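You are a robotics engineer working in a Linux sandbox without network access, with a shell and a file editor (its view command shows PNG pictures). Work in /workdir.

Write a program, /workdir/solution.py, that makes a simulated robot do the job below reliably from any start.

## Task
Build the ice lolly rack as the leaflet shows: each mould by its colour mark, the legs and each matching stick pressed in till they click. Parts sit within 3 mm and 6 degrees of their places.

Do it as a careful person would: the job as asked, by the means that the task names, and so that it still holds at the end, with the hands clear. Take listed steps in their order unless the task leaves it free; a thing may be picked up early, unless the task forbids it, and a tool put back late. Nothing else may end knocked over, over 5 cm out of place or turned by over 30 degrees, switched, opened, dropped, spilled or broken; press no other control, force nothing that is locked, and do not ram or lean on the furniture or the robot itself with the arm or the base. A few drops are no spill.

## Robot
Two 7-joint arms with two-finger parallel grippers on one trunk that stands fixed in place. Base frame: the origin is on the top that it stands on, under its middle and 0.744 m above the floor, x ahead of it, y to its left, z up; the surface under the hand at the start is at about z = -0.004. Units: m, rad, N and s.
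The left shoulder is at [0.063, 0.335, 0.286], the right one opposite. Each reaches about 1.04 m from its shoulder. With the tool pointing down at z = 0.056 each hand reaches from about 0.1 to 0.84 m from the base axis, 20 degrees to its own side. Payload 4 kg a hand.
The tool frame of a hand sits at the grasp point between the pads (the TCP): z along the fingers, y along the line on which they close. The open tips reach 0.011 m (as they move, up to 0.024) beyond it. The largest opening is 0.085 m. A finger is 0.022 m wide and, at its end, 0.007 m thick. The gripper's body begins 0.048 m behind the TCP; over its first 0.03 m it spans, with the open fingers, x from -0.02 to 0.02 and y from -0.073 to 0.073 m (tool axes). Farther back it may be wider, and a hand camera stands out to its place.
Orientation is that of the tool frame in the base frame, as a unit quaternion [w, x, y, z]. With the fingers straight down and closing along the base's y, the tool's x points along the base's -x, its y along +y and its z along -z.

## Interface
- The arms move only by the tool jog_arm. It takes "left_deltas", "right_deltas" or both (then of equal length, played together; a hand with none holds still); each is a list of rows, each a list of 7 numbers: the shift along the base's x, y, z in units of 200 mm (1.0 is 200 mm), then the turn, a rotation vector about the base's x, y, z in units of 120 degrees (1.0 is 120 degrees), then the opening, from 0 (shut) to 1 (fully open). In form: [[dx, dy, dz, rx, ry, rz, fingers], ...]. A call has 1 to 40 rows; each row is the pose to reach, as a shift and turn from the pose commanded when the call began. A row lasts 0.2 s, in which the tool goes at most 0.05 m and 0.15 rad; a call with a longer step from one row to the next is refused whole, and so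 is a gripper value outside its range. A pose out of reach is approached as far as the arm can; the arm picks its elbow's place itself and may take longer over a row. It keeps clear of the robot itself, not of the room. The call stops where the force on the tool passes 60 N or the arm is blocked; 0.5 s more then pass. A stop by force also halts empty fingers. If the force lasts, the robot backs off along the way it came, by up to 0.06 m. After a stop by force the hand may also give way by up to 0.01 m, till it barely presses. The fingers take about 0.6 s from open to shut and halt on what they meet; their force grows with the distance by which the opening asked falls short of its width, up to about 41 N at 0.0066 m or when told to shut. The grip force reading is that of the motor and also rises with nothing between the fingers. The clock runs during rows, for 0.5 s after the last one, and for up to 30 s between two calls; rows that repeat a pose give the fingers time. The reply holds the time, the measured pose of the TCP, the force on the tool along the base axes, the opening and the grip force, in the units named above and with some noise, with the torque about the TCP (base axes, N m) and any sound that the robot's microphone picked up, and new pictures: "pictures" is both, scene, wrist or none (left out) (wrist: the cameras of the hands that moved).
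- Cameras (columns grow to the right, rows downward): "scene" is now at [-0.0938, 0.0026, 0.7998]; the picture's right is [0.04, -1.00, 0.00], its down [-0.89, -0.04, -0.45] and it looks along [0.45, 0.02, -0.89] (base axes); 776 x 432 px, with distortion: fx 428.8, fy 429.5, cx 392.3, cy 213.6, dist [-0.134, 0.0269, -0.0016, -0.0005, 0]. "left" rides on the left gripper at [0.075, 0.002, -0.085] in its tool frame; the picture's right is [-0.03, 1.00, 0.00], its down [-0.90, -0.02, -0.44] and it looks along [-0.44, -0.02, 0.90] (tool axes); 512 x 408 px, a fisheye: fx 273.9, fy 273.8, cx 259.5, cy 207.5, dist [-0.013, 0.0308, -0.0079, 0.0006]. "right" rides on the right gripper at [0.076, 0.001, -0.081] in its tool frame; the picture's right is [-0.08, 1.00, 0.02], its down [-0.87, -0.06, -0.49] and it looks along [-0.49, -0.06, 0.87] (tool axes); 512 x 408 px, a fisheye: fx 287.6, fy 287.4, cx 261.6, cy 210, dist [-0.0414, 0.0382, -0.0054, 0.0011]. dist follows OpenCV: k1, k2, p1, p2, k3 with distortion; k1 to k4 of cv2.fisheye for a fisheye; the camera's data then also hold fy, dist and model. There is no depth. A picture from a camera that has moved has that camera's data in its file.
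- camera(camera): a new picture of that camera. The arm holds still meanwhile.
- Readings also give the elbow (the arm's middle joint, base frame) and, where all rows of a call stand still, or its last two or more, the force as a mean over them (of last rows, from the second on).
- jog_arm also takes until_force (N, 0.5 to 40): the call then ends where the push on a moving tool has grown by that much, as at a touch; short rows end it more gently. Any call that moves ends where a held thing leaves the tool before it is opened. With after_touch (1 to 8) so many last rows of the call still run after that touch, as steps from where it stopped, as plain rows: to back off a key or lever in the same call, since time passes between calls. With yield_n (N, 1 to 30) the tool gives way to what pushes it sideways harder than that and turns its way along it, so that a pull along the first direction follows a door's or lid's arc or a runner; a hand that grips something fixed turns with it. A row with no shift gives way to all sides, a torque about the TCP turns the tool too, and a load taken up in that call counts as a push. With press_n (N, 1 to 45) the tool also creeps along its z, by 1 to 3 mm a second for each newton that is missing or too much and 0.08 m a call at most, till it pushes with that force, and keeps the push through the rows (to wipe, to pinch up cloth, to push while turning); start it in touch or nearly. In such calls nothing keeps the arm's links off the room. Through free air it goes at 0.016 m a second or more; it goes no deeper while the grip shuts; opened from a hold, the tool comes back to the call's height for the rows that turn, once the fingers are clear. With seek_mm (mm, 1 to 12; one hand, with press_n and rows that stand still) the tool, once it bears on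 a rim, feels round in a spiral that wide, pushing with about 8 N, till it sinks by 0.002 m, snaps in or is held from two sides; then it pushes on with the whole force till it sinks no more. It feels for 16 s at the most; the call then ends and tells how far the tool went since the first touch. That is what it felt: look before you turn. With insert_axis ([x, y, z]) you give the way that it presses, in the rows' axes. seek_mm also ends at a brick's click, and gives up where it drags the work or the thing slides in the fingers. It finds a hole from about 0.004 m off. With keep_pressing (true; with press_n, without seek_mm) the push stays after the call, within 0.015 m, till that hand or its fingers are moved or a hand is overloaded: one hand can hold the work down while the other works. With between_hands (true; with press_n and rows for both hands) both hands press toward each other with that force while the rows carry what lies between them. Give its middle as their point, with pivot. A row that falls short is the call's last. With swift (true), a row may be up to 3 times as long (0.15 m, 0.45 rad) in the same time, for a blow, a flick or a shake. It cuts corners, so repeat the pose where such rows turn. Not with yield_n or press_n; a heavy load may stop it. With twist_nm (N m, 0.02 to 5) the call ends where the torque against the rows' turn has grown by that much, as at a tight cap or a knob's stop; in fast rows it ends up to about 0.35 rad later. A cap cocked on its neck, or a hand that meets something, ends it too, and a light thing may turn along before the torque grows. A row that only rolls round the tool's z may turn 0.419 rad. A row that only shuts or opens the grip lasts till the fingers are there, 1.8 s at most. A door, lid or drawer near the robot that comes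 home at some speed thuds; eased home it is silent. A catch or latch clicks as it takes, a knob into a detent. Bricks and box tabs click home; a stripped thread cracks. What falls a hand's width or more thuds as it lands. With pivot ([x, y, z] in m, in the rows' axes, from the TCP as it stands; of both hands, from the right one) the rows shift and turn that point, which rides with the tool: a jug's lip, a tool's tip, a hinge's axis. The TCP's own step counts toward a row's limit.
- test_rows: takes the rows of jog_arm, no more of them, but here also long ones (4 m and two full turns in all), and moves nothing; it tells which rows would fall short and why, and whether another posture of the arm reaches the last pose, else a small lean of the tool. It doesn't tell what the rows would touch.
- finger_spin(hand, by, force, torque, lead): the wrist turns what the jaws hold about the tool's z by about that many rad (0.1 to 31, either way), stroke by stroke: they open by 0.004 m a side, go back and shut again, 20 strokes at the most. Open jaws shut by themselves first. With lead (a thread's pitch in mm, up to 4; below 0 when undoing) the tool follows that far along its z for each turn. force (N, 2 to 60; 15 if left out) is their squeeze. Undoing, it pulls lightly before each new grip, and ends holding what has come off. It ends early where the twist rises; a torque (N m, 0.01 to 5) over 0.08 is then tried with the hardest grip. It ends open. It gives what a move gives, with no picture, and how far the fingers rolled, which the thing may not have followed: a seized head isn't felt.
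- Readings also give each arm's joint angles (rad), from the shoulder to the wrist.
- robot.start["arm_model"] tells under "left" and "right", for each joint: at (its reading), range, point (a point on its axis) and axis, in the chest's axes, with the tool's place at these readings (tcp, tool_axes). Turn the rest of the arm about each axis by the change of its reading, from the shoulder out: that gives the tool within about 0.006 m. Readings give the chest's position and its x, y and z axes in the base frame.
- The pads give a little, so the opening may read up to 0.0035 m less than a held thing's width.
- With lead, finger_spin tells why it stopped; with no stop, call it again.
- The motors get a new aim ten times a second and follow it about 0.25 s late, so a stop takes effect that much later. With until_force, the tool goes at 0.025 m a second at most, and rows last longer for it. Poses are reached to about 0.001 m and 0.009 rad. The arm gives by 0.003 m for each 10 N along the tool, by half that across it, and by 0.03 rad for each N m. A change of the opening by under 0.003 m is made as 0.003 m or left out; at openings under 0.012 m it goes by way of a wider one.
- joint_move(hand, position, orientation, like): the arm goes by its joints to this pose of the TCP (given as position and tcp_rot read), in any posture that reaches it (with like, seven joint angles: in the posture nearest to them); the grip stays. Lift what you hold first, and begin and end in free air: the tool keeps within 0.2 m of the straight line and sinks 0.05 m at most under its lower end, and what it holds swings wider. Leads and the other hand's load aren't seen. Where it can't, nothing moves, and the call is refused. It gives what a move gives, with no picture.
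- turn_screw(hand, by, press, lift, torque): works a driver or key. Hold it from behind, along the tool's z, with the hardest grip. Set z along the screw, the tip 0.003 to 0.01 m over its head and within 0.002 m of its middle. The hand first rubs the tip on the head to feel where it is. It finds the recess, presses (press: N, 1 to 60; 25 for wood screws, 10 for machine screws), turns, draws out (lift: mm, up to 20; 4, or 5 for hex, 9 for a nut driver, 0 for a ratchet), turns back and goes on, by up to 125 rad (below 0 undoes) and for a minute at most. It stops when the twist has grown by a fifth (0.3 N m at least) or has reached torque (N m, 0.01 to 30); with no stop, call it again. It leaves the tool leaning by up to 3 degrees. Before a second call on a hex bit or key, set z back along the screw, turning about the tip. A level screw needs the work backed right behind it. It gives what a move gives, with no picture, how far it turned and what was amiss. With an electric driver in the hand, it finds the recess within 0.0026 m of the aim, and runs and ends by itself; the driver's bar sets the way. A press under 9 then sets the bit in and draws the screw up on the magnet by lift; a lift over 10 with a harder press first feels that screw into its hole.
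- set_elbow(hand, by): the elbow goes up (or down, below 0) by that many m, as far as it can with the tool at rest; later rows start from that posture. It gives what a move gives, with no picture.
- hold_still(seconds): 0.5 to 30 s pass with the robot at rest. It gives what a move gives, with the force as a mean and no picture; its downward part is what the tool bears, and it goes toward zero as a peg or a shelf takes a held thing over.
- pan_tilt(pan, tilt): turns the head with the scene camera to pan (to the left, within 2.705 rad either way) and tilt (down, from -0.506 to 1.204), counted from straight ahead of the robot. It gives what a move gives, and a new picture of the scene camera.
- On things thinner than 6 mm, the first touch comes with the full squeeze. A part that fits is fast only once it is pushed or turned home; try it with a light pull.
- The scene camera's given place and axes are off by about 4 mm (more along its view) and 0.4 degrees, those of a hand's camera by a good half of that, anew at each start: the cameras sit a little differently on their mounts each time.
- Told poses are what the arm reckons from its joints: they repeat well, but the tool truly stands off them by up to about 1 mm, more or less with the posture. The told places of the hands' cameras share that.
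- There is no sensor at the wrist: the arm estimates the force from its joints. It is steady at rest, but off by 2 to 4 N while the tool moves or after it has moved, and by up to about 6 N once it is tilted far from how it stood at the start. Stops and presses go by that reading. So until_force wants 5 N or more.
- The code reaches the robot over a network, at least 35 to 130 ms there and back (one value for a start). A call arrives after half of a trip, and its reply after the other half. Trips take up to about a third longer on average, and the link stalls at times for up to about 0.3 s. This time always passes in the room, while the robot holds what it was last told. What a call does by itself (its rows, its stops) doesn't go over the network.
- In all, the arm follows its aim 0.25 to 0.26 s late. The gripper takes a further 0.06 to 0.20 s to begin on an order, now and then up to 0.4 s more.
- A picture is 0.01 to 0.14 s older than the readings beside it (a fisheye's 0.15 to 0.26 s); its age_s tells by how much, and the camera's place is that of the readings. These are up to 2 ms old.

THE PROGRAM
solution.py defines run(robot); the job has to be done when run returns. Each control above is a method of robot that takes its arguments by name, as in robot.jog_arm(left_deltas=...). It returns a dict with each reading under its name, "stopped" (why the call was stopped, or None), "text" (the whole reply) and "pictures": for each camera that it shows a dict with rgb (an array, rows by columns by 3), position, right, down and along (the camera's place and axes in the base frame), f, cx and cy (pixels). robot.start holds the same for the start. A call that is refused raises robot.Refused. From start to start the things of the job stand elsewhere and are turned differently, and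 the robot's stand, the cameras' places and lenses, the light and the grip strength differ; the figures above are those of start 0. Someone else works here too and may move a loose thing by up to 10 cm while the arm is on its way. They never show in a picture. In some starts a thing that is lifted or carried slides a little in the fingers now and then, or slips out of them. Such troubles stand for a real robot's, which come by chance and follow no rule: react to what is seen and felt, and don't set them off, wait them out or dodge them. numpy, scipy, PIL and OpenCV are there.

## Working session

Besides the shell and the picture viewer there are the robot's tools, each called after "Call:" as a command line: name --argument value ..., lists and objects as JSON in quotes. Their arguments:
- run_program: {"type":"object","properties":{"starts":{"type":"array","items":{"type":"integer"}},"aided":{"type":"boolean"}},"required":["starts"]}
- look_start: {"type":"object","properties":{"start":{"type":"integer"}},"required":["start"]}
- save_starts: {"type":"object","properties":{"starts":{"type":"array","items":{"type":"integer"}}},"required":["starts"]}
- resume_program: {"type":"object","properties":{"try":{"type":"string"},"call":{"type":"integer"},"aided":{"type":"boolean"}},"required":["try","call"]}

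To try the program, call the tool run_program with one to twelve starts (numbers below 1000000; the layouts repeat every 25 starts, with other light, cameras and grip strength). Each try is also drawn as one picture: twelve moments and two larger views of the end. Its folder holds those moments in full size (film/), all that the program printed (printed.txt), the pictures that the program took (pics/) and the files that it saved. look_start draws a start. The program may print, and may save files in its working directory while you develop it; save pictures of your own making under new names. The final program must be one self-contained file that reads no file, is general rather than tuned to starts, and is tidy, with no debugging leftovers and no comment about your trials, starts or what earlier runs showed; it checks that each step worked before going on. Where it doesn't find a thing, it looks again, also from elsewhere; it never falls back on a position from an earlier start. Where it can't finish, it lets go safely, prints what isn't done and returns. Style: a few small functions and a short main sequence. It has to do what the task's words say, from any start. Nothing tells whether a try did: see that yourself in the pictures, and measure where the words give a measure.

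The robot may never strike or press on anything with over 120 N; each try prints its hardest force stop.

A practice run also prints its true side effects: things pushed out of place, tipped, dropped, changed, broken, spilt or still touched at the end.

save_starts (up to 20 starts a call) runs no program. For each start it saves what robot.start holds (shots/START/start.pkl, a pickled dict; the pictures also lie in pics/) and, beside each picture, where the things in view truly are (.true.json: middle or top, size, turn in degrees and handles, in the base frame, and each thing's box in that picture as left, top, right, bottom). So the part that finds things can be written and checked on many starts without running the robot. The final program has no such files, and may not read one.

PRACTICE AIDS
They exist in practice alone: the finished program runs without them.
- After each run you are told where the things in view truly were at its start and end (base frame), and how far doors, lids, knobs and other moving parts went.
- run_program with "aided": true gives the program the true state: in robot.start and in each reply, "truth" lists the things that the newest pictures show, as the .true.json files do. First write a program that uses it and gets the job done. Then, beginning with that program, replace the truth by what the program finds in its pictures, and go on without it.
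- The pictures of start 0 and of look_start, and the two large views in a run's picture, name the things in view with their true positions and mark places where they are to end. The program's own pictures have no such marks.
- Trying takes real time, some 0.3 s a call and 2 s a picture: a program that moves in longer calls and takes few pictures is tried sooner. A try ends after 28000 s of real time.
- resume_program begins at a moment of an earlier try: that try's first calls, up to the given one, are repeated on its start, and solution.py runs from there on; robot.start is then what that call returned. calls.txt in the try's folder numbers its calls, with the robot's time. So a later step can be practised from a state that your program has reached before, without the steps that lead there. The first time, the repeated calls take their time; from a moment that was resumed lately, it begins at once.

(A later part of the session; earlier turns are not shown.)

```bash
cd /workdir && cat p5_*.py p6_*.py
```

```text
# ---------------------------------------------------------------- finding things

SIZES = np.arange(0.92, 1.09, 0.02)
ROOM = (0.17, 0.57)     # behind the leaflet's foot and right of its middle, before a wall may come
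HOVER = 0.215           # the TCP's height over the table for a close look


class Scene:
    """The two hands, and the things that they have found."""

    def __init__(self, robot):
        self.hands = self.left, self.right = Hand(robot, "left"), Hand(robot, "right")
        self.things, self.parts = [], []
        self.table, self.middle = -0.004, np.array([0.33, 0, 0])
        self.chance = np.random.default_rng(0)

    @property
    def free_hands(self):
        return [hand for hand in self.hands if not hand.part]

    def others(self, *these):
        return [thing for thing in self.things if thing.frame is not None and thing not in these]

    def clearance(self, shape, frame):
        """The distance from a shape to the nearest thing."""
        points = apply(frame, shape.points)
        low, high = points.min(0) - 0.03, points.max(0) + 0.03
        return min((thing.gap(shape, frame) for thing in self.others()
                    if (thing.corners.max(0) > low).all() and (thing.corners.min(0) < high).all()), default=1)

    def indoors(self, points, margin=0.0):
        """The points, drawn in to keep that margin from the walls."""
        low, high = (-9, margin - ROOM[1], -9), (ROOM[0] - margin, 9, 9)
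        return apply(self.room, np.clip(apply(inv(self.room), points), low, high))

    def nearest_hand(self, at):
        return min(self.hands, key=lambda hand: bool(hand.part) + norm(at[:2] - hand.shoulder[:2]))

    def approach(self, hand, tool):
        """Sends the other hand out of the way, and this one to the pose."""
        other = self.right if hand is self.left else self.left
        aside = max(other.side * frame[1, 3] for frame in (tool, hand.aim, pose(self.middle))) + 0.4
        aside = min(aside, other.side * self.middle[1] + (0.8 if other is self.left else 0.42))
        if other.side * other.aim[1, 3] < aside - 0.05 or other.aim[2, 3] < HIGH - 0.01:
            other.travel(downward((0.33, other.side * max(aside, 0.2), HIGH + 0.03), 0))
        shift, turn = change(hand.aim, tool)
        if norm(shift[:2]) < 0.02 and norm(turn) < 0.4:
            hand.go(tool)
        else:
            hand.travel(tool)

    def look_at(self, hand, at, twist, back):
        """A view of a spot from that side and that far back, as near as the arm and the room allow."""
        yaw = bearing(at - hand.shoulder) + twist
        spot = self.indoors(apply(level((*at[:2], self.table), yaw), (back, 0, 0)), 0.13)
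        out = (spot - hand.shoulder)[:2]
        spot[:2] = hand.shoulder[:2] + unit(out) * np.clip(norm(out), 0.24, 0.62)
        tool = raised(downward(spot, bearing(out) + np.clip(wrap(yaw - bearing(out)), -2.3, 2.3)), HOVER)
        while tool[2, 3] < HIGH and self.clearance(gripper(OPEN), tool) < 0.025:
            tool = raised(tool, 0.02)
        if not hand.part:
            hand.rise()
            hand.jaws = OPEN
        self.approach(hand, tool)
        return hand.look()

    def circle(self, hand, at, count=3, back=0.06):
        twists = np.linspace(-2, 2, count) + self.chance.uniform(-0.3, 0.3)
        return [self.look_at(hand, at, twist, back) for twist in twists]

    def sweep(self):
        """Views of the table on both sides of the base."""
        return [view for hand in self.hands for view in self.circle(hand, self.middle + (0.02, hand.side * 0.32, 0), 5, 0.14)]

    def screened(self, views, *these):
        """The views, with all but these things blanked out."""
        for view in views:
            view.hide_behind([(gripper(view.opening), view.tool)] + [(t.bulk, t.frame) for t in self.others(*these)])
        return views

    def find(self, thing, views, area, may_have_fallen=False):
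        """Finds a thing in the area; tells whether it is there."""
        look, views = thing.look, self.screened(views, thing)
        match = recognise(look, views, area, self.table)
        if may_have_fallen and thing.fallen and match.support < 0.45:
            area = around(match.frame[:3, 3], 0.08) if look.cue in HUES else area
            fallen = recognise(thing.fallen, views, area, self.table)
            if fallen.support > 1.3 * match.support:
                look, match = thing.fallen, fallen
        thing.frame = match.frame if match.support >= look.enough else None
        return thing.frame is not None

    def check(self, thing, views, slack, axes=np.eye(3)):
        """Corrects a thing's pose from close views; tells whether it is seen there."""
        look = (thing.mouth if thing.stands else thing.fallen) or thing.look
        match = fit(look.shape, thing.frame, self.screened(views, thing), look.channel, (*slack, 0),
                    (10, 8, 6, 4, 3, 2, 2), axes)
        if match.support >= look.enough:
            self.shift(thing, match.frame @ inv(thing.frame))
        return match.support >= look.enough

    def shift(self, thing, by):
        """Moves a thing's pose, with all that is built onto it."""
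        thing.frame = by @ thing.frame
        for part in self.parts:
            if part.built and part.anchor is thing:
                self.shift(part, by)

    def beside_base(self, right, left):
        return (0.05, self.middle[0] + 0.35), (self.middle[1] - right, self.middle[1] + left)

    def search(self, thing):
        """Looks for a thing from all round its last place, then all over the table."""
        if thing.frame is not None:
            at = thing.frame[:3, 3]
            if self.find(thing, self.circle(self.nearest_hand(at), at), around(at, 0.16), True):
                return
        if not self.find(thing, self.sweep(), self.beside_base(0.62, 0.8), True):
            raise Failed(f"the {thing.name} is not to be seen")

    def measure_base(self, views, area):
        """Finds the base, and from it the table's height; gives the size of the set."""
        self.things = []
        views, slack = self.screened(views), (0.01, 0.01, 0.01, 0, 0, 0.1, 0.03)
        matches = [fit(look.shape, recognise(look, views, area, self.table).frame, views, "white", slack, (4, 3, 2, 2))
                   for look in (make_base(size).look for size in SIZES)]
        size, match = max(zip(SIZES, matches), key=lambda pair: pair[1].support)
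        size *= norm(match.frame[:3, 0])
        self.base = make_base(size)
        if match.support < self.base.look.enough:
            raise Failed("the base is not to be seen")
        self.base.frame = level(match.frame[:3, 3], bearing(match.frame[:, 0]))
        self.table = self.base.corners[:, 2].min()
        self.middle = np.append(self.base.frame[:2, 3], self.table)
        self.things = [self.base]
        return size

    def map_ground(self, views):
        """Notes for spots all over the table how far it is bare around them."""
        evidence = Evidence(self.screened(views), "plain", self.beside_base(0.6, 0.7), 4 * MM, 0)
        layer = evidence.layer(round(self.table / evidence.step))
        bare = (layer < 0) & (cv2.blur(layer, (3, 3)) > np.median(layer) - 0.2)
        self.bare = cv2.distanceTransform(bare.astype(np.uint8), cv2.DIST_L2, 5)[::3, ::3].ravel() * evidence.step
        self.spots = np.array(list(product(evidence.xs[::3], evidence.ys[::3], [self.table])))

    def free_spot(self, part, hands):
        """A bare place on the table, clear of all other things, that these hands reach."""
        things = self.others(part) + [replace(self.site, frame=self.site.place)]
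        room = np.min([thing.bulk.distance(apply(inv(thing.frame), self.spots + (0, 0, z))) - z / 3
                       for thing in things for z in (0.02, 0.06)] + [self.bare], axis=0)
        reach = np.array([norm((self.spots - hand.shoulder)[:, :2], axis=1) for hand in hands])
        fair = ((reach > 0.28) & (reach < 0.64)).all(0) & (norm(self.indoors(self.spots, 0.12) - self.spots, axis=1) < MM)
        worth = np.minimum(room, 0.05 + room / 5) + 0.03 * hands[0].side * self.spots[:, 1]
        return self.spots[np.argmax(np.where(fair & (self.spots[:, 0] > 0.16), worth, -1))]

    def overview(self):
        """Views of the whole table from high up, by which the cameras are also set right."""
        views = []
        for hand, spots in ((self.left, (0.45, 0.15)), (self.right, (-0.3, -0.05))):
            hand.jaws = OPEN
            for y, twist in zip(spots, self.chance.uniform(-0.3, 0.3) + np.array([0, hand.side])):
                self.approach(hand, downward((0.38, y, HIGH + 0.02), twist))
                views.append(hand.look())
            hand.calibrate(views[-2:])
        return views

    def survey(self):
        """Finds the base, the leaflet, the stick stand and as many of the parts as are in sight."""
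        views = self.overview()
        self.measure_base(views, ((0.15, 0.55), (-0.45, 0.45)))
        leaflet = make_leaflet()
        if not self.find(leaflet, views, around(self.middle + (0.2, 0, 0), 0.15)):
            raise Failed("the leaflet is not to be seen")
        self.things.append(leaflet)
        self.room = level(leaflet.frame[:3, 3], bearing(leaflet.frame[:, 0]))
        views += self.circle(self.nearest_hand(self.middle), self.middle) + self.sweep()
        size = self.measure_base(views, around(self.middle, 0.03))
        self.stand, self.site, self.plate = make_stand(size), make_site(size, self.base), make_plate(size, self.base)
        self.legs = [make_leg(size, self.base, socket) for socket in SOCKETS]
        self.moulds = [make_mould(size, self.plate, colour) for colour in HUES]
        self.sticks = [make_stick(size, mould, colour) for mould, colour in zip(self.moulds, HUES)]
        self.parts = self.legs + [self.plate] + self.moulds + self.sticks
        self.things += [leaflet, self.stand] + self.parts
        for things, right, left in (([self.stand], -0.15, 0.55), ([self.plate], 0.55, 0), (self.legs, -0.1, 0.55),
                                    (self.moulds, 0.62, 0.15), (self.sticks, 0.05, 0.8)):
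            for thing in things:
                self.find(thing, views, self.beside_base(right, left))
        self.map_ground(views)
# ---------------------------------------------------------------- choosing a grip

PLAY = 10 * MM          # by which the fingers open wider than what they take
CARRY = {"left": 2, "right": 2.4}   # the cost of a grip that only serves to lay a part down elsewhere


@dataclass
class Grip:
    """A way to take a part: the tool's pose, the width between the pads, and how bad a way it is."""

    hand: Hand
    tool: np.ndarray
    width: float
    cost: float
    purpose: str            # what can be done with the part then: "seat", "pass" or "carry"


def by_tips(tips, width):
    return tips @ pose((0, 0, -tip_reach(width)))


def seating_pose(hand, part, hold):
    """The tool's pose when the part sits in its place, the easier way round."""
    return min((part.place @ level((0, 0, 0), turn) @ inv(hold) for turn in part.turns),
               key=lambda tool: hand.strain(tool, part.entry + 0.03))


def top_grips(part, hands):
    """Ways to take a standing part so that it can be put straight in."""
    for hand, flip, pitch, roll in product(hands, (0, np.pi), np.arange(-3, 4) * 0.17, (0, -0.12, 0.12)):
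        tips = pose((0, 0, part.tips + 11 * MM * abs(pitch)), (roll, pitch, 0)) @ downward((0, 0, 0), flip)
        hold = inv(by_tips(tips, part.width))
        tool = part.frame @ inv(hold)
        strain = hand.strain(tool, 0.09) + hand.strain(seating_pose(hand, part, squared(hold)), part.entry + 0.03)
        crossing = max(0, hand.side * (part.place[1, 3] - tool[1, 3]))
        yield Grip(hand, tool, part.width, strain + abs(pitch) + 5 * abs(roll) + 3 * crossing, "seat")


def pinches(part, hands):
    """Ways to pinch a lying part from above."""
    corners = part.corners
    for (rank, along), skew, pitch, shallow in product(enumerate(part.pinches), (0, -0.5, 0.5), np.arange(-3, 4) * 0.22, (0, 1)):
        at = apply(part.frame, (0, 0, along))
        at[2] = max(at[2] - (4 if shallow else 10) * MM, corners[:, 2].min() + (1.5 + 11 * abs(pitch)) * MM)
        tips = level(at, bearing(part.frame[:, 2]) + skew) @ pose(turn=(0, pitch, 0))
        x, y, z = apply(inv(tips), corners).T
        held = y[(np.abs(x) < 7 * MM) & (z > 0)]
        if len(held) < 4 or np.ptp(held) > OPEN - 2 * MM:
            continue
        for hand, flip in product(hands, (0, np.pi)):
            tool = by_tips(tips @ downward((0, (held.min() + held.max()) / 2, 0), flip), np.ptp(held))
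            dip = -tool[:3, 2] @ part.frame[:3, 2]
            passes = (hand.name == "left" and not (skew or flip) and -0.36 < dip < 0.26
                      and part.passing[0] <= along <= part.passing[1])
            cost = 0.08 * rank + abs(pitch) + 2 * abs(skew) + 0.7 * shallow + (3 * max(dip, 0) if passes else CARRY[hand.name])
            yield Grip(hand, tool, np.ptp(held), cost + hand.strain(tool, 0.15), "pass" if passes else "carry")


def brim_pinches(part, hands):
    """Ways to pinch a lying part's brim by its faces, for which no room is needed beside it."""
    axis = part.frame[:3, 2]
    tips = level(part.frame[:3, 3], bearing(axis)) @ pose(turn=(0, tilt_of(part.frame) - np.pi / 2, 0))
    for hand, flip, pitch in product(hands if part.brim else (), (-np.pi / 2, np.pi / 2), (0, -0.2, 0.2)):
        tool = by_tips(tips @ downward((-MM, 0, part.brim), flip) @ pose(turn=(0, pitch, 0)), part.brim)
        yield Grip(hand, tool, part.brim, 0.9 + abs(pitch) + CARRY[hand.name] + hand.strain(tool, 0.15), "carry")


def squared(hold):
    """The hold after the pads have turned the part square to them and centred it."""
    axis = max(hold[:3, :3].T, key=lambda axis: abs(axis[1]))
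    hold = pose(turn=np.cross(axis, (0, np.sign(axis[1]), 0))) @ hold
    return moved_to(hold, hold[:3, 3] * (1, 0, 1))


def crowding(scene, tool, width):
    """How near the gripper comes to things and to the walls on its way down."""
    shape = gripper(min(width + PLAY, OPEN))
    gap = min(scene.clearance(shape, raised(tool, by)) for by in (0, 0.025, 0.05, 0.08))
    points = apply(tool, shape.points)
    overhang = norm(scene.indoors(points) - points, axis=1).max()
    return np.inf if gap < -1.5 * MM or overhang > 0.03 else 2 * max(0, 1 - gap / (5 * MM)) ** 2 + 50 * overhang


def best_grip(scene, part, hands):
    """The grip that costs least; one like a grip that has been tried costs more."""
    best = Grip(None, None, 0, np.inf, None)
    grips = top_grips(part, hands) if part.stands else [*pinches(part, hands), *brim_pinches(part, hands)]
    for grip in sorted(grips, key=lambda grip: grip.cost):
        if grip.cost >= best.cost:
            break
        grip.cost += sum(norm(tool - grip.tool) < 0.1 and apart(tool, grip.tool) < 5 * MM for tool in part.tried)
        grip.cost += crowding(scene, grip.tool, grip.width)
        best = min(best, grip, key=lambda grip: grip.cost)
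    return best


def chosen_grip(scene, part):
    grip = best_grip(scene, part, scene.free_hands)
    if grip.hand is None:
        raise Failed(f"there is no room to take the {part.name}")
    return grip
```

```bash
cd /workdir && cat p7_*.py; cat debug.py
```

```text
# ---------------------------------------------------------------- the job

TRIES = 6
MEETING = np.array([0.44, -0.19, 0.39])     # where one hand passes a part to the other


def still_there(scene, part, views):
    tilt = part.look.tilt / 3 if part.stands else 0.05
    return scene.check(part, views, (0.005, 0.005, 0.001, tilt, tilt, 0.15))


def inspect(scene, part):
    """Takes a close look at a part from two sides, and searches for it if it is not there."""
    if part.frame is not None:
        grip, at = best_grip(scene, part, scene.free_hands), part.frame[:3, 3]
        if grip.hand:
            twist = grip.hand.posture(grip.tool)[1]
            views = [scene.look_at(grip.hand, at, twist - np.copysign(off, twist), 0) for off in (1.5, 0)]
            if still_there(scene, part, views):
                return
    scene.search(part)


def grasp(part, grip):
    """Comes down on the part, shuts the fingers and checks that they have it."""
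    hand = grip.hand
    part.tried.append(grip.tool)
    hand.set_jaws(grip.width + PLAY)
    hand.go(raised(grip.tool, 0.05))
    if hand.feel(grip.tool) > 6 * MM:
        raise Failed(f"something is in the way to the {part.name}")
    if hand.reply["stopped"]:
        hand.go(raised(hand.aim, 1.5 * MM))
    hand.set_jaws(0)
    if not 2 * MM < hand.opening < grip.width + 8 * MM:
        hand.set_jaws(grip.width + PLAY)
        raise Failed(f"the fingers missed the {part.name}")
    hand.part, hand.hold = part, squared(inv(hand.tool) @ part.frame)
    hand.purpose = grip.purpose if abs(hand.opening - grip.width) < 4 * MM else "carry"


def way_out(stand, part, tool):
    """The level shift that draws a lying part out from under the stick stand."""
    x, y, z = apply(inv(stand.frame), part.corners).T
    length, width, _ = stand.bulk.solids[0].hull.max_bound
    side = np.sign(apply(inv(stand.frame), tool[:3, 3])[1])
    under = (np.abs(x) < length) & (z < 0)
    return stand.frame[:3, 1] * side * np.max(width + 0.01 - side * y[under], initial=0)


def pick(scene, part):
    """Takes a part from the table after a close look at it; gives the hand that has it."""
    inspect(scene, part)
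    grip = chosen_grip(scene, part)
    hand = grip.hand
    scene.approach(hand, hand.overhead(grip.tool, scene.table + HOVER))
    grasp(part, grip)
    if not part.stands and scene.stand.frame is not None:
        lifted = raised(hand.aim, 0.01)
        hand.follow([lifted, pose(way_out(scene.stand, part, hand.aim)) @ lifted], 5 * MM, until_force=10)
    hand.follow([raised(hand.aim, 0.07)], 0.015)
    hand.rise()
    return hand


def resting_pose(scene, hand):
    """The tool's pose that sets its part on a free place; what lies is turned to suit the left hand."""
    part = hand.part
    if part is scene.plate:
        return part.tried[-1]
    spot = scene.free_spot(part, [hand] if part.stands else [hand, scene.left])
    low, high = part.corners.min(0), part.corners.max(0)
    outward = bearing(spot - scene.left.shoulder) - bearing(part.frame[:, 2])
    centred = pose(-np.append((low + high)[:2] / 2, low[2])) @ hand.aim
    return min((level(spot, outward + turn) @ centred for turn in (0, -1.5, 1.5)),
               key=lambda tool: hand.strain(tool) + crowding(scene, raised(tool, 5 * MM), hand.opening))


def lay_down(scene, hand):
    """Puts down what the hand holds, and looks how it has come to rest."""
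    part, tool = hand.part, resting_pose(scene, hand)
    scene.approach(hand, raised(tool, 0.03))
    hand.feel(raised(tool, -3 * MM if part.stands else 3 * MM))
    hand.release()
    scene.search(part)


def take_over(scene, part):
    """The right hand takes the upright part from the left one, and backs away with it or without."""
    left, right = scene.hands
    right.travel(raised(chosen_grip(scene, part).tool, 0.07))
    try:
        if not still_there(scene, part, [right.look()]):
            raise Failed(f"the {part.name} has turned in the fingers")
        grasp(part, chosen_grip(scene, part))
        left.part = None
        left.set_jaws(left.opening + 0.02)
    finally:
        clear = raised(right.aim, 0 if right.part else max(0, MEETING[2] + 0.08 - right.aim[2, 3]))
        right.go(clear, pose(np.append(left.tool[:2, 2], 0) * 0.12) @ clear)


def hand_over(scene):
    """The left hand turns its part upright for the right one; if that fails, the part is to be laid down."""
    left, right = scene.hands
    outward, upright = bearing(MEETING - left.shoulder), inv(left.hold)
    ready = moved_to(level((0, 0, 0), outward - bearing(left.aim[:, 0])) @ left.aim,
                     apply(level(MEETING, outward), (-0.14, 0, -0.06)))
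    left.purpose, right.jaws = "carry", OPEN
    right.travel(downward(right.shoulder + (0.25, 0, 0.2), 0))
    left.travel(ready)
    try:
        left.tip(level(MEETING, outward - bearing(upright[:, 2])) @ upright)
        take_over(scene, left.part)
    finally:
        left.tip(ready)


def holder(scene, part):
    return next((hand for hand in scene.hands if hand.part is part), None)


def fetch(scene, part):
    """Gets a part into a hand so that it can be seated; gives that hand."""
    for _ in range(7):
        hand = holder(scene, part)
        if hand is None:
            pick(scene, part)
        elif hand.purpose == "seat":
            return hand
        elif hand.purpose == "pass":
            hand_over(scene)
        else:
            lay_down(scene, hand)
    raise Failed(f"the {part.name} cannot be stood up")


def line_up(scene, hand):
    """Holds the part over its place, looks at both, and gives the tool's pose that seats it."""
    part = hand.part
    scene.approach(hand, raised(seating_pose(hand, part, hand.hold), part.entry + 0.03))
    views = [hand.look()]
    scene.check(part, views, (0.002, 0, 0.001, 0, 0.01, 0), hand.tool[:3, :3])
    hand.hold = inv(hand.tool) @ part.frame
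    scene.check(part.anchor, views, (0.003, 0.003, 0, 0, 0, 0.03))
    return seating_pose(hand, part, hand.hold)


def enter(hand, tool):
    """Lowers the held part; where it bears on the rim, feels for the way in, here and a little along it."""
    part = hand.part
    rim = tool[2, 3] + part.entry - 6 * MM
    for along in (0, 3, -3, 6, -6):
        aim = pose(part.place[:3, 0] * along * MM) @ tool
        hand.go(raised(aim, part.entry + 8 * MM))
        hand.feel(raised(aim, -5 * MM))
        if not hand.clicked and hand.tool[2, 3] > rim:
            hand.press(10, seek_mm=4)
        if hand.clicked or hand.tool[2, 3] <= rim:
            return
        hand.go(raised(hand.aim, 0.01))
    raise Failed(f"the {part.name} does not go in")


def insert(hand, tool):
    """Puts the held part in and presses it till it clicks; tells whether it sits."""
    part = hand.part
    enter(hand, tool)
    if not part.clicks:
        return hand.tool[2, 3] - tool[2, 3] < 6 * MM
    for force in (18, 30, 45):
        if not hand.clicked:
            hand.press(force)
    clicked = hand.clicked
    hand.press(1)
    return clicked


def sits_well(scene, hand, part):
    """Looks whether a part that does not click stands square in its place."""
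    hand.jaws = OPEN
    hand.go(hand.overhead(hand.aim, scene.table + HOVER))
    views = [hand.look()]
    scene.check(part.anchor, views, (0.003, 0.003, 0, 0, 0, 0.03))
    seen = scene.check(part, views, (0.003, 0.003, 0, 0, 0, 0.1))
    shift, turn = change(part.place, part.frame)
    return seen and norm(shift) < 4 * MM and abs(wrap(turn[2], np.pi)) < np.radians(4.5)


def build_in(scene, part):
    hand = fetch(scene, part)
    if not insert(hand, line_up(scene, hand)):
        raise Failed(f"the {part.name} did not go home")
    part.built, part.frame = True, part.place
    hand.release()
    if part.mouth and not sits_well(scene, hand, part):
        part.built = False
        raise Failed(f"the {part.name} does not sit well")


def hemmed_in(scene, part, piece):
    """Whether a loose part lies where that piece goes, or would be hard to take afterwards."""
    gap = part.gap(piece.bulk, piece.place)
    if not 8 * MM < gap < 0.08:
        return gap < 0.08
    before = best_grip(scene, part, scene.hands)
    scene.things.append(replace(piece, frame=piece.place))
    after = best_grip(scene, part, scene.hands)
    scene.things.pop()
    return after.cost > max(before.cost + 0.5, 3.5)


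def in_way(scene, part, piece):
    """Whether a loose part has to be moved before that piece is lifted and built in."""
    caught = part.stands and piece is scene.plate and piece.frame is not None and any(
        part.gap(piece.bulk, raised(piece.frame, by)) < 3 * MM for by in np.arange(0, 0.1, 0.02))
    return caught or hemmed_in(scene, part, scene.site if part.stands or piece is scene.plate else piece)


def make_room(scene, piece):
    """Moves away what is in the way of a leg or the plate; holds the plate up if it lies over the leg's socket."""
    plate = scene.plate
    covered = plate.frame is not None and plate.gap(piece.bulk, piece.place) < 8 * MM
    for part in scene.moulds + scene.sticks:
        if holder(scene, part):
            lay_down(scene, holder(scene, part))
        elif part.frame is not None and in_way(scene, part, plate if covered else piece):
            if best_grip(scene, part, scene.free_hands).hand:
                lay_down(scene, pick(scene, part))
    if covered:
        fetch(scene, piece)
        fetch(scene, plate)


def attempt(scene, step, *arguments, done=lambda: False):
    """Does a step, and does it again where it fails."""
    for remaining in reversed(range(TRIES)):
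        try:
            for hand in scene.hands:
                hand.rise()
            return None if done() else step(scene, *arguments)
        except (Failed, scene.left.robot.Refused) as trouble:
            if not remaining:
                raise
            print(f"{trouble}; trying again")


def withdraw(scene):
    """Puts down what a hand still holds, and lifts both hands clear."""
    for hand in scene.hands:
        if hand.part:
            lay_down(scene, hand)
        hand.rise()


def run(robot):
    scene = Scene(robot)
    try:
        attempt(scene, Scene.survey)
        for part in scene.parts:
            if not scene.plate.built:
                attempt(scene, make_room, part)
            attempt(scene, build_in, part, done=lambda: part.built)
    except (Failed, robot.Refused) as trouble:
        missing = [part.name for part in scene.parts if not part.built]
        print(f"stopped, as {trouble}; not built in: {', '.join(missing) or 'any part'}")
    with suppress(Failed, robot.Refused):
        attempt(scene, withdraw)
# ======== debug wrapper
import pickle as _pk, time as _time, traceback as _tb, sys as _sys
np.set_printoptions(suppress=True, precision=4, linewidth=200)
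_D = {'n': 0, 'calls': 0, 'truth': {}, 'clock': 0, 'scene': None}
def _log(*a):
    with open('log.txt', 'a') as f: _print(f"[{_D['calls']} {_D['clock']:.0f}]", *a, file=f)
_print = print
def print(*a): _log('PRINT', *a)
def _p(F): return 'None' if F is None else f"({F[0,3]*1e3:.1f},{F[1,3]*1e3:.1f},{F[2,3]*1e3:.1f} yaw {np.degrees(bearing(F[:,0])):.1f} tilt {np.degrees(tilt_of(F)):.1f})"
def _err(thing, F=None):
    F = thing.frame if F is None else F
    if F is None: return ''
    pts = thing.bulk.points; c = apply(F, (pts.min(0) + pts.max(0)) / 2)
    ts = [t for t in _D['truth'].values() if thing.name in t['name']]
    if not ts: return ''
    t = min(ts, key=lambda t: norm(c - t['centre']))
    return f"err {((c - t['centre']) * 1e3).round(1)} dyaw {wrap(np.degrees(bearing(F[:,0])) - t.get('turn', t.get('yaw', 0)), 90):.1f} truetilt {t.get('tilt')} age {_D['n'] - t['n']}"
class _Robot:
    def __init__(s, r): s._r = r; s.start = r.start; s.Refused = r.Refused; _D['last'] = r.start
    def __getattr__(s, name):
        def call(**kw):
            try: rep = getattr(s._r, name)(**kw)
            except s.Refused as e: _log('   REFUSED', name, str(e)[:200], _D['last'][kw.get('hand', 'left') + '_joint angles']); raise
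            _D['calls'] += 1; _D['clock'] = rep.get('clock', 0)
            if rep.get('truth'):
                if any('leg' in t['name'] for t in rep['truth']):
                    new = [t for t in rep['truth'] if 'leg' in t['name']]
                    if len(new) == 2: _D['truth'] = {k: t for k, t in _D['truth'].items() if 'leg' not in t['name']}
                for t in rep['truth']: _D['truth'][t['name'], round(t['centre'][1], 2) if 'leg' in t['name'] else 0] = dict(t, n=_D['n'] + 1)
            h = kw.get('hand') or ('left' if 'left_deltas' in kw else 'right')
            opts = {k: v for k, v in kw.items() if 'deltas' not in k and k not in ('pictures', 'insert_axis')}
            if name == 'set_elbow': _log('   set_elbow', h, _D['last'][h + '_elbow'], '->', rep[h + '_elbow'], np.subtract(rep[h + '_position'], _D['last'][h + '_position']) * 1e3, rep['stopped'])
            elif name == 'joint_move': _log('   joint_move', h, _D['last'][h + '_joint angles'], '->', rep[h + '_joint angles'], (np.subtract(rep[h + '_position'], kw['position']) * 1e3).round(1), rep['stopped'])
            elif opts or rep.get('stopped') or rep.get('heard'):
                _log('  ', h, opts, 'pos', rep[h + '_position'], 'F', rep[h + '_ft_force'], 'open', rep[h + '_opening'], 'heard', rep.get('heard'), str(rep.get('stopped')).split('): ')[-1].split('; the comm')[0].replace('the force on the tool changed by as much as was asked', 'TOUCH'))
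            if h == 'right' and _D['scene'] and rep['right_elbow'][1] < _D['scene'].middle[1] - 0.53: _log('   ELBOW', rep['right_elbow'], _D['scene'].middle)
            _D['last'] = rep
            return rep
        return call
def _wrap(owner, name, after=None, before=None):
    g = globals(); old = getattr(owner, name) if owner else g[name]
    def new(*a, **k):
        if before: before(*a, **k)
        t = _time.time(); out = old(*a, **k); _D['dt'] = _time.time() - t
        if after: after(out, *a, **k)
        return out
    setattr(owner, name, new) if owner else g.__setitem__(name, new)
def _state():
    sc = _D['scene']
    return dict(things=[(t.name, t.frame, t.built) for t in sc.things], table=sc.table, middle=sc.middle, size=_D.get('size'),
                hands={h.name: dict(error=h.camera_error, part=sc.things.index(h.part) if h.part else None, hold=h.hold, grip=h.jaws, purpose=h.purpose, aim=h.aim) for h in sc.hands})
def _looked(view, hand):
    P = dict(hand.reply['pictures'][hand.name]); P['rgb'] = cv2.imencode('.png', P['rgb'])[1]
    P.update(tool=hand.tool, opening=hand.opening, hand=hand.name, truth=hand.reply.get('truth'), state=_state(), call=_D['calls'])
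    _D['n'] += 1; view.n = _D['n']; _pk.dump(P, open(f"v{_D['n']:03d}.pkl", 'wb'))
    _log('  view', _D['n'], hand.name, _p(hand.tool))
_wrap(Hand, 'look', _looked)
_wrap(Hand, 'calibrate', lambda o, h, v: _log('calib', h.name, h.camera_error * 1e3))
def _played(ok, hand, frames, **k):
    if not ok and not k.get('until_force') and not k.get('press_n'): _log('   SHORT', hand.name, 'want', _p(frames[-1]), 'got', _p(hand.tool), hand.reply[hand.name + '_joint angles'], [l for l in hand.reply['text'].split('\n') if not l.startswith(('left_', 'right_', 'chest', 'clock', 'head'))])
_wrap(Hand, 'play', _played)
_wrap(Scene, '__init__', lambda o, s, r: _D.update(scene=s))
_wrap(Scene, 'measure_base', lambda o, s, *a: (_D.update(size=o), _log('base', o, _p(s.base.frame), 'table', s.table)))
_wrap(Scene, 'map_ground', lambda o, s, *a: _pk.dump((s.bare, s.spots), open('ground.pkl', 'wb')))
def _fitted(m, shape, frame, views, *a, **k):
    who = _sys._getframe(2).f_code.co_name
    if who in ('recognise', '<listcomp>', 'calibrate') or not _D['scene']: return
    if who == 'check': who = _sys._getframe(3).f_code.co_name
    if who == 'still_there': who = _sys._getframe(4).f_code.co_name
    th = [t for t in _D['scene'].things if shape in [l.shape for l in (t.look, t.fallen, t.mouth) if l]]
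    d, r = change(frame, m.frame)
    _log('  fit', who, th[0].name if th else '?', f'sup {m.support:.2f} seen {m.seen:.0f}', 'moved', (d * 1e3).round(1), np.degrees(r).round(1), _err(th[0], m.frame) if th else '')
_wrap(None, 'fit', _fitted)
_wrap(None, 'recognise', lambda m, look, *a: [_log('  recognise', th.name, 'FALLEN' * (look is th.fallen), f"sup {m.support:.2f} seen {m.seen:.0f}", _p(m.frame), _err(th, m.frame), f"{_D['dt']:.1f}s") for th in _D['scene'].things if look is th.look or look is th.fallen])
_wrap(None, 'best_grip', lambda g, sc, part, *a: _log('  grip', part.name, 'NONE') if g.hand is None else _log('  grip', part.name, g.hand.name, _p(g.tool), f"w {g.width*1e3:.1f} cost {g.cost:.2f} crowd {crowding(sc, g.tool, g.width):.2f} {g.purpose} at {(apply(inv(part.frame) @ g.tool, (0, 0, .024)) * 1e3).round()} {_D['dt']:.1f}s"))
_wrap(None, 'grasp', lambda o, part, g: _log('  grasped', part.name, g.hand.opening, 'expected', round(g.width, 4)))
for _n in ('build_in', 'hand_over', 'lay_down', 'line_up', 'make_room'):
    _wrap(None, _n, before=lambda sc, *a, _n=_n: _log(_n.upper(), *[getattr(x, 'name', x) for x in a]))
_run = run
def run(robot):
    try: _run(_Robot(robot))
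    except Exception: _log(_tb.format_exc()); _print('CRASH')
    _log('END')
```

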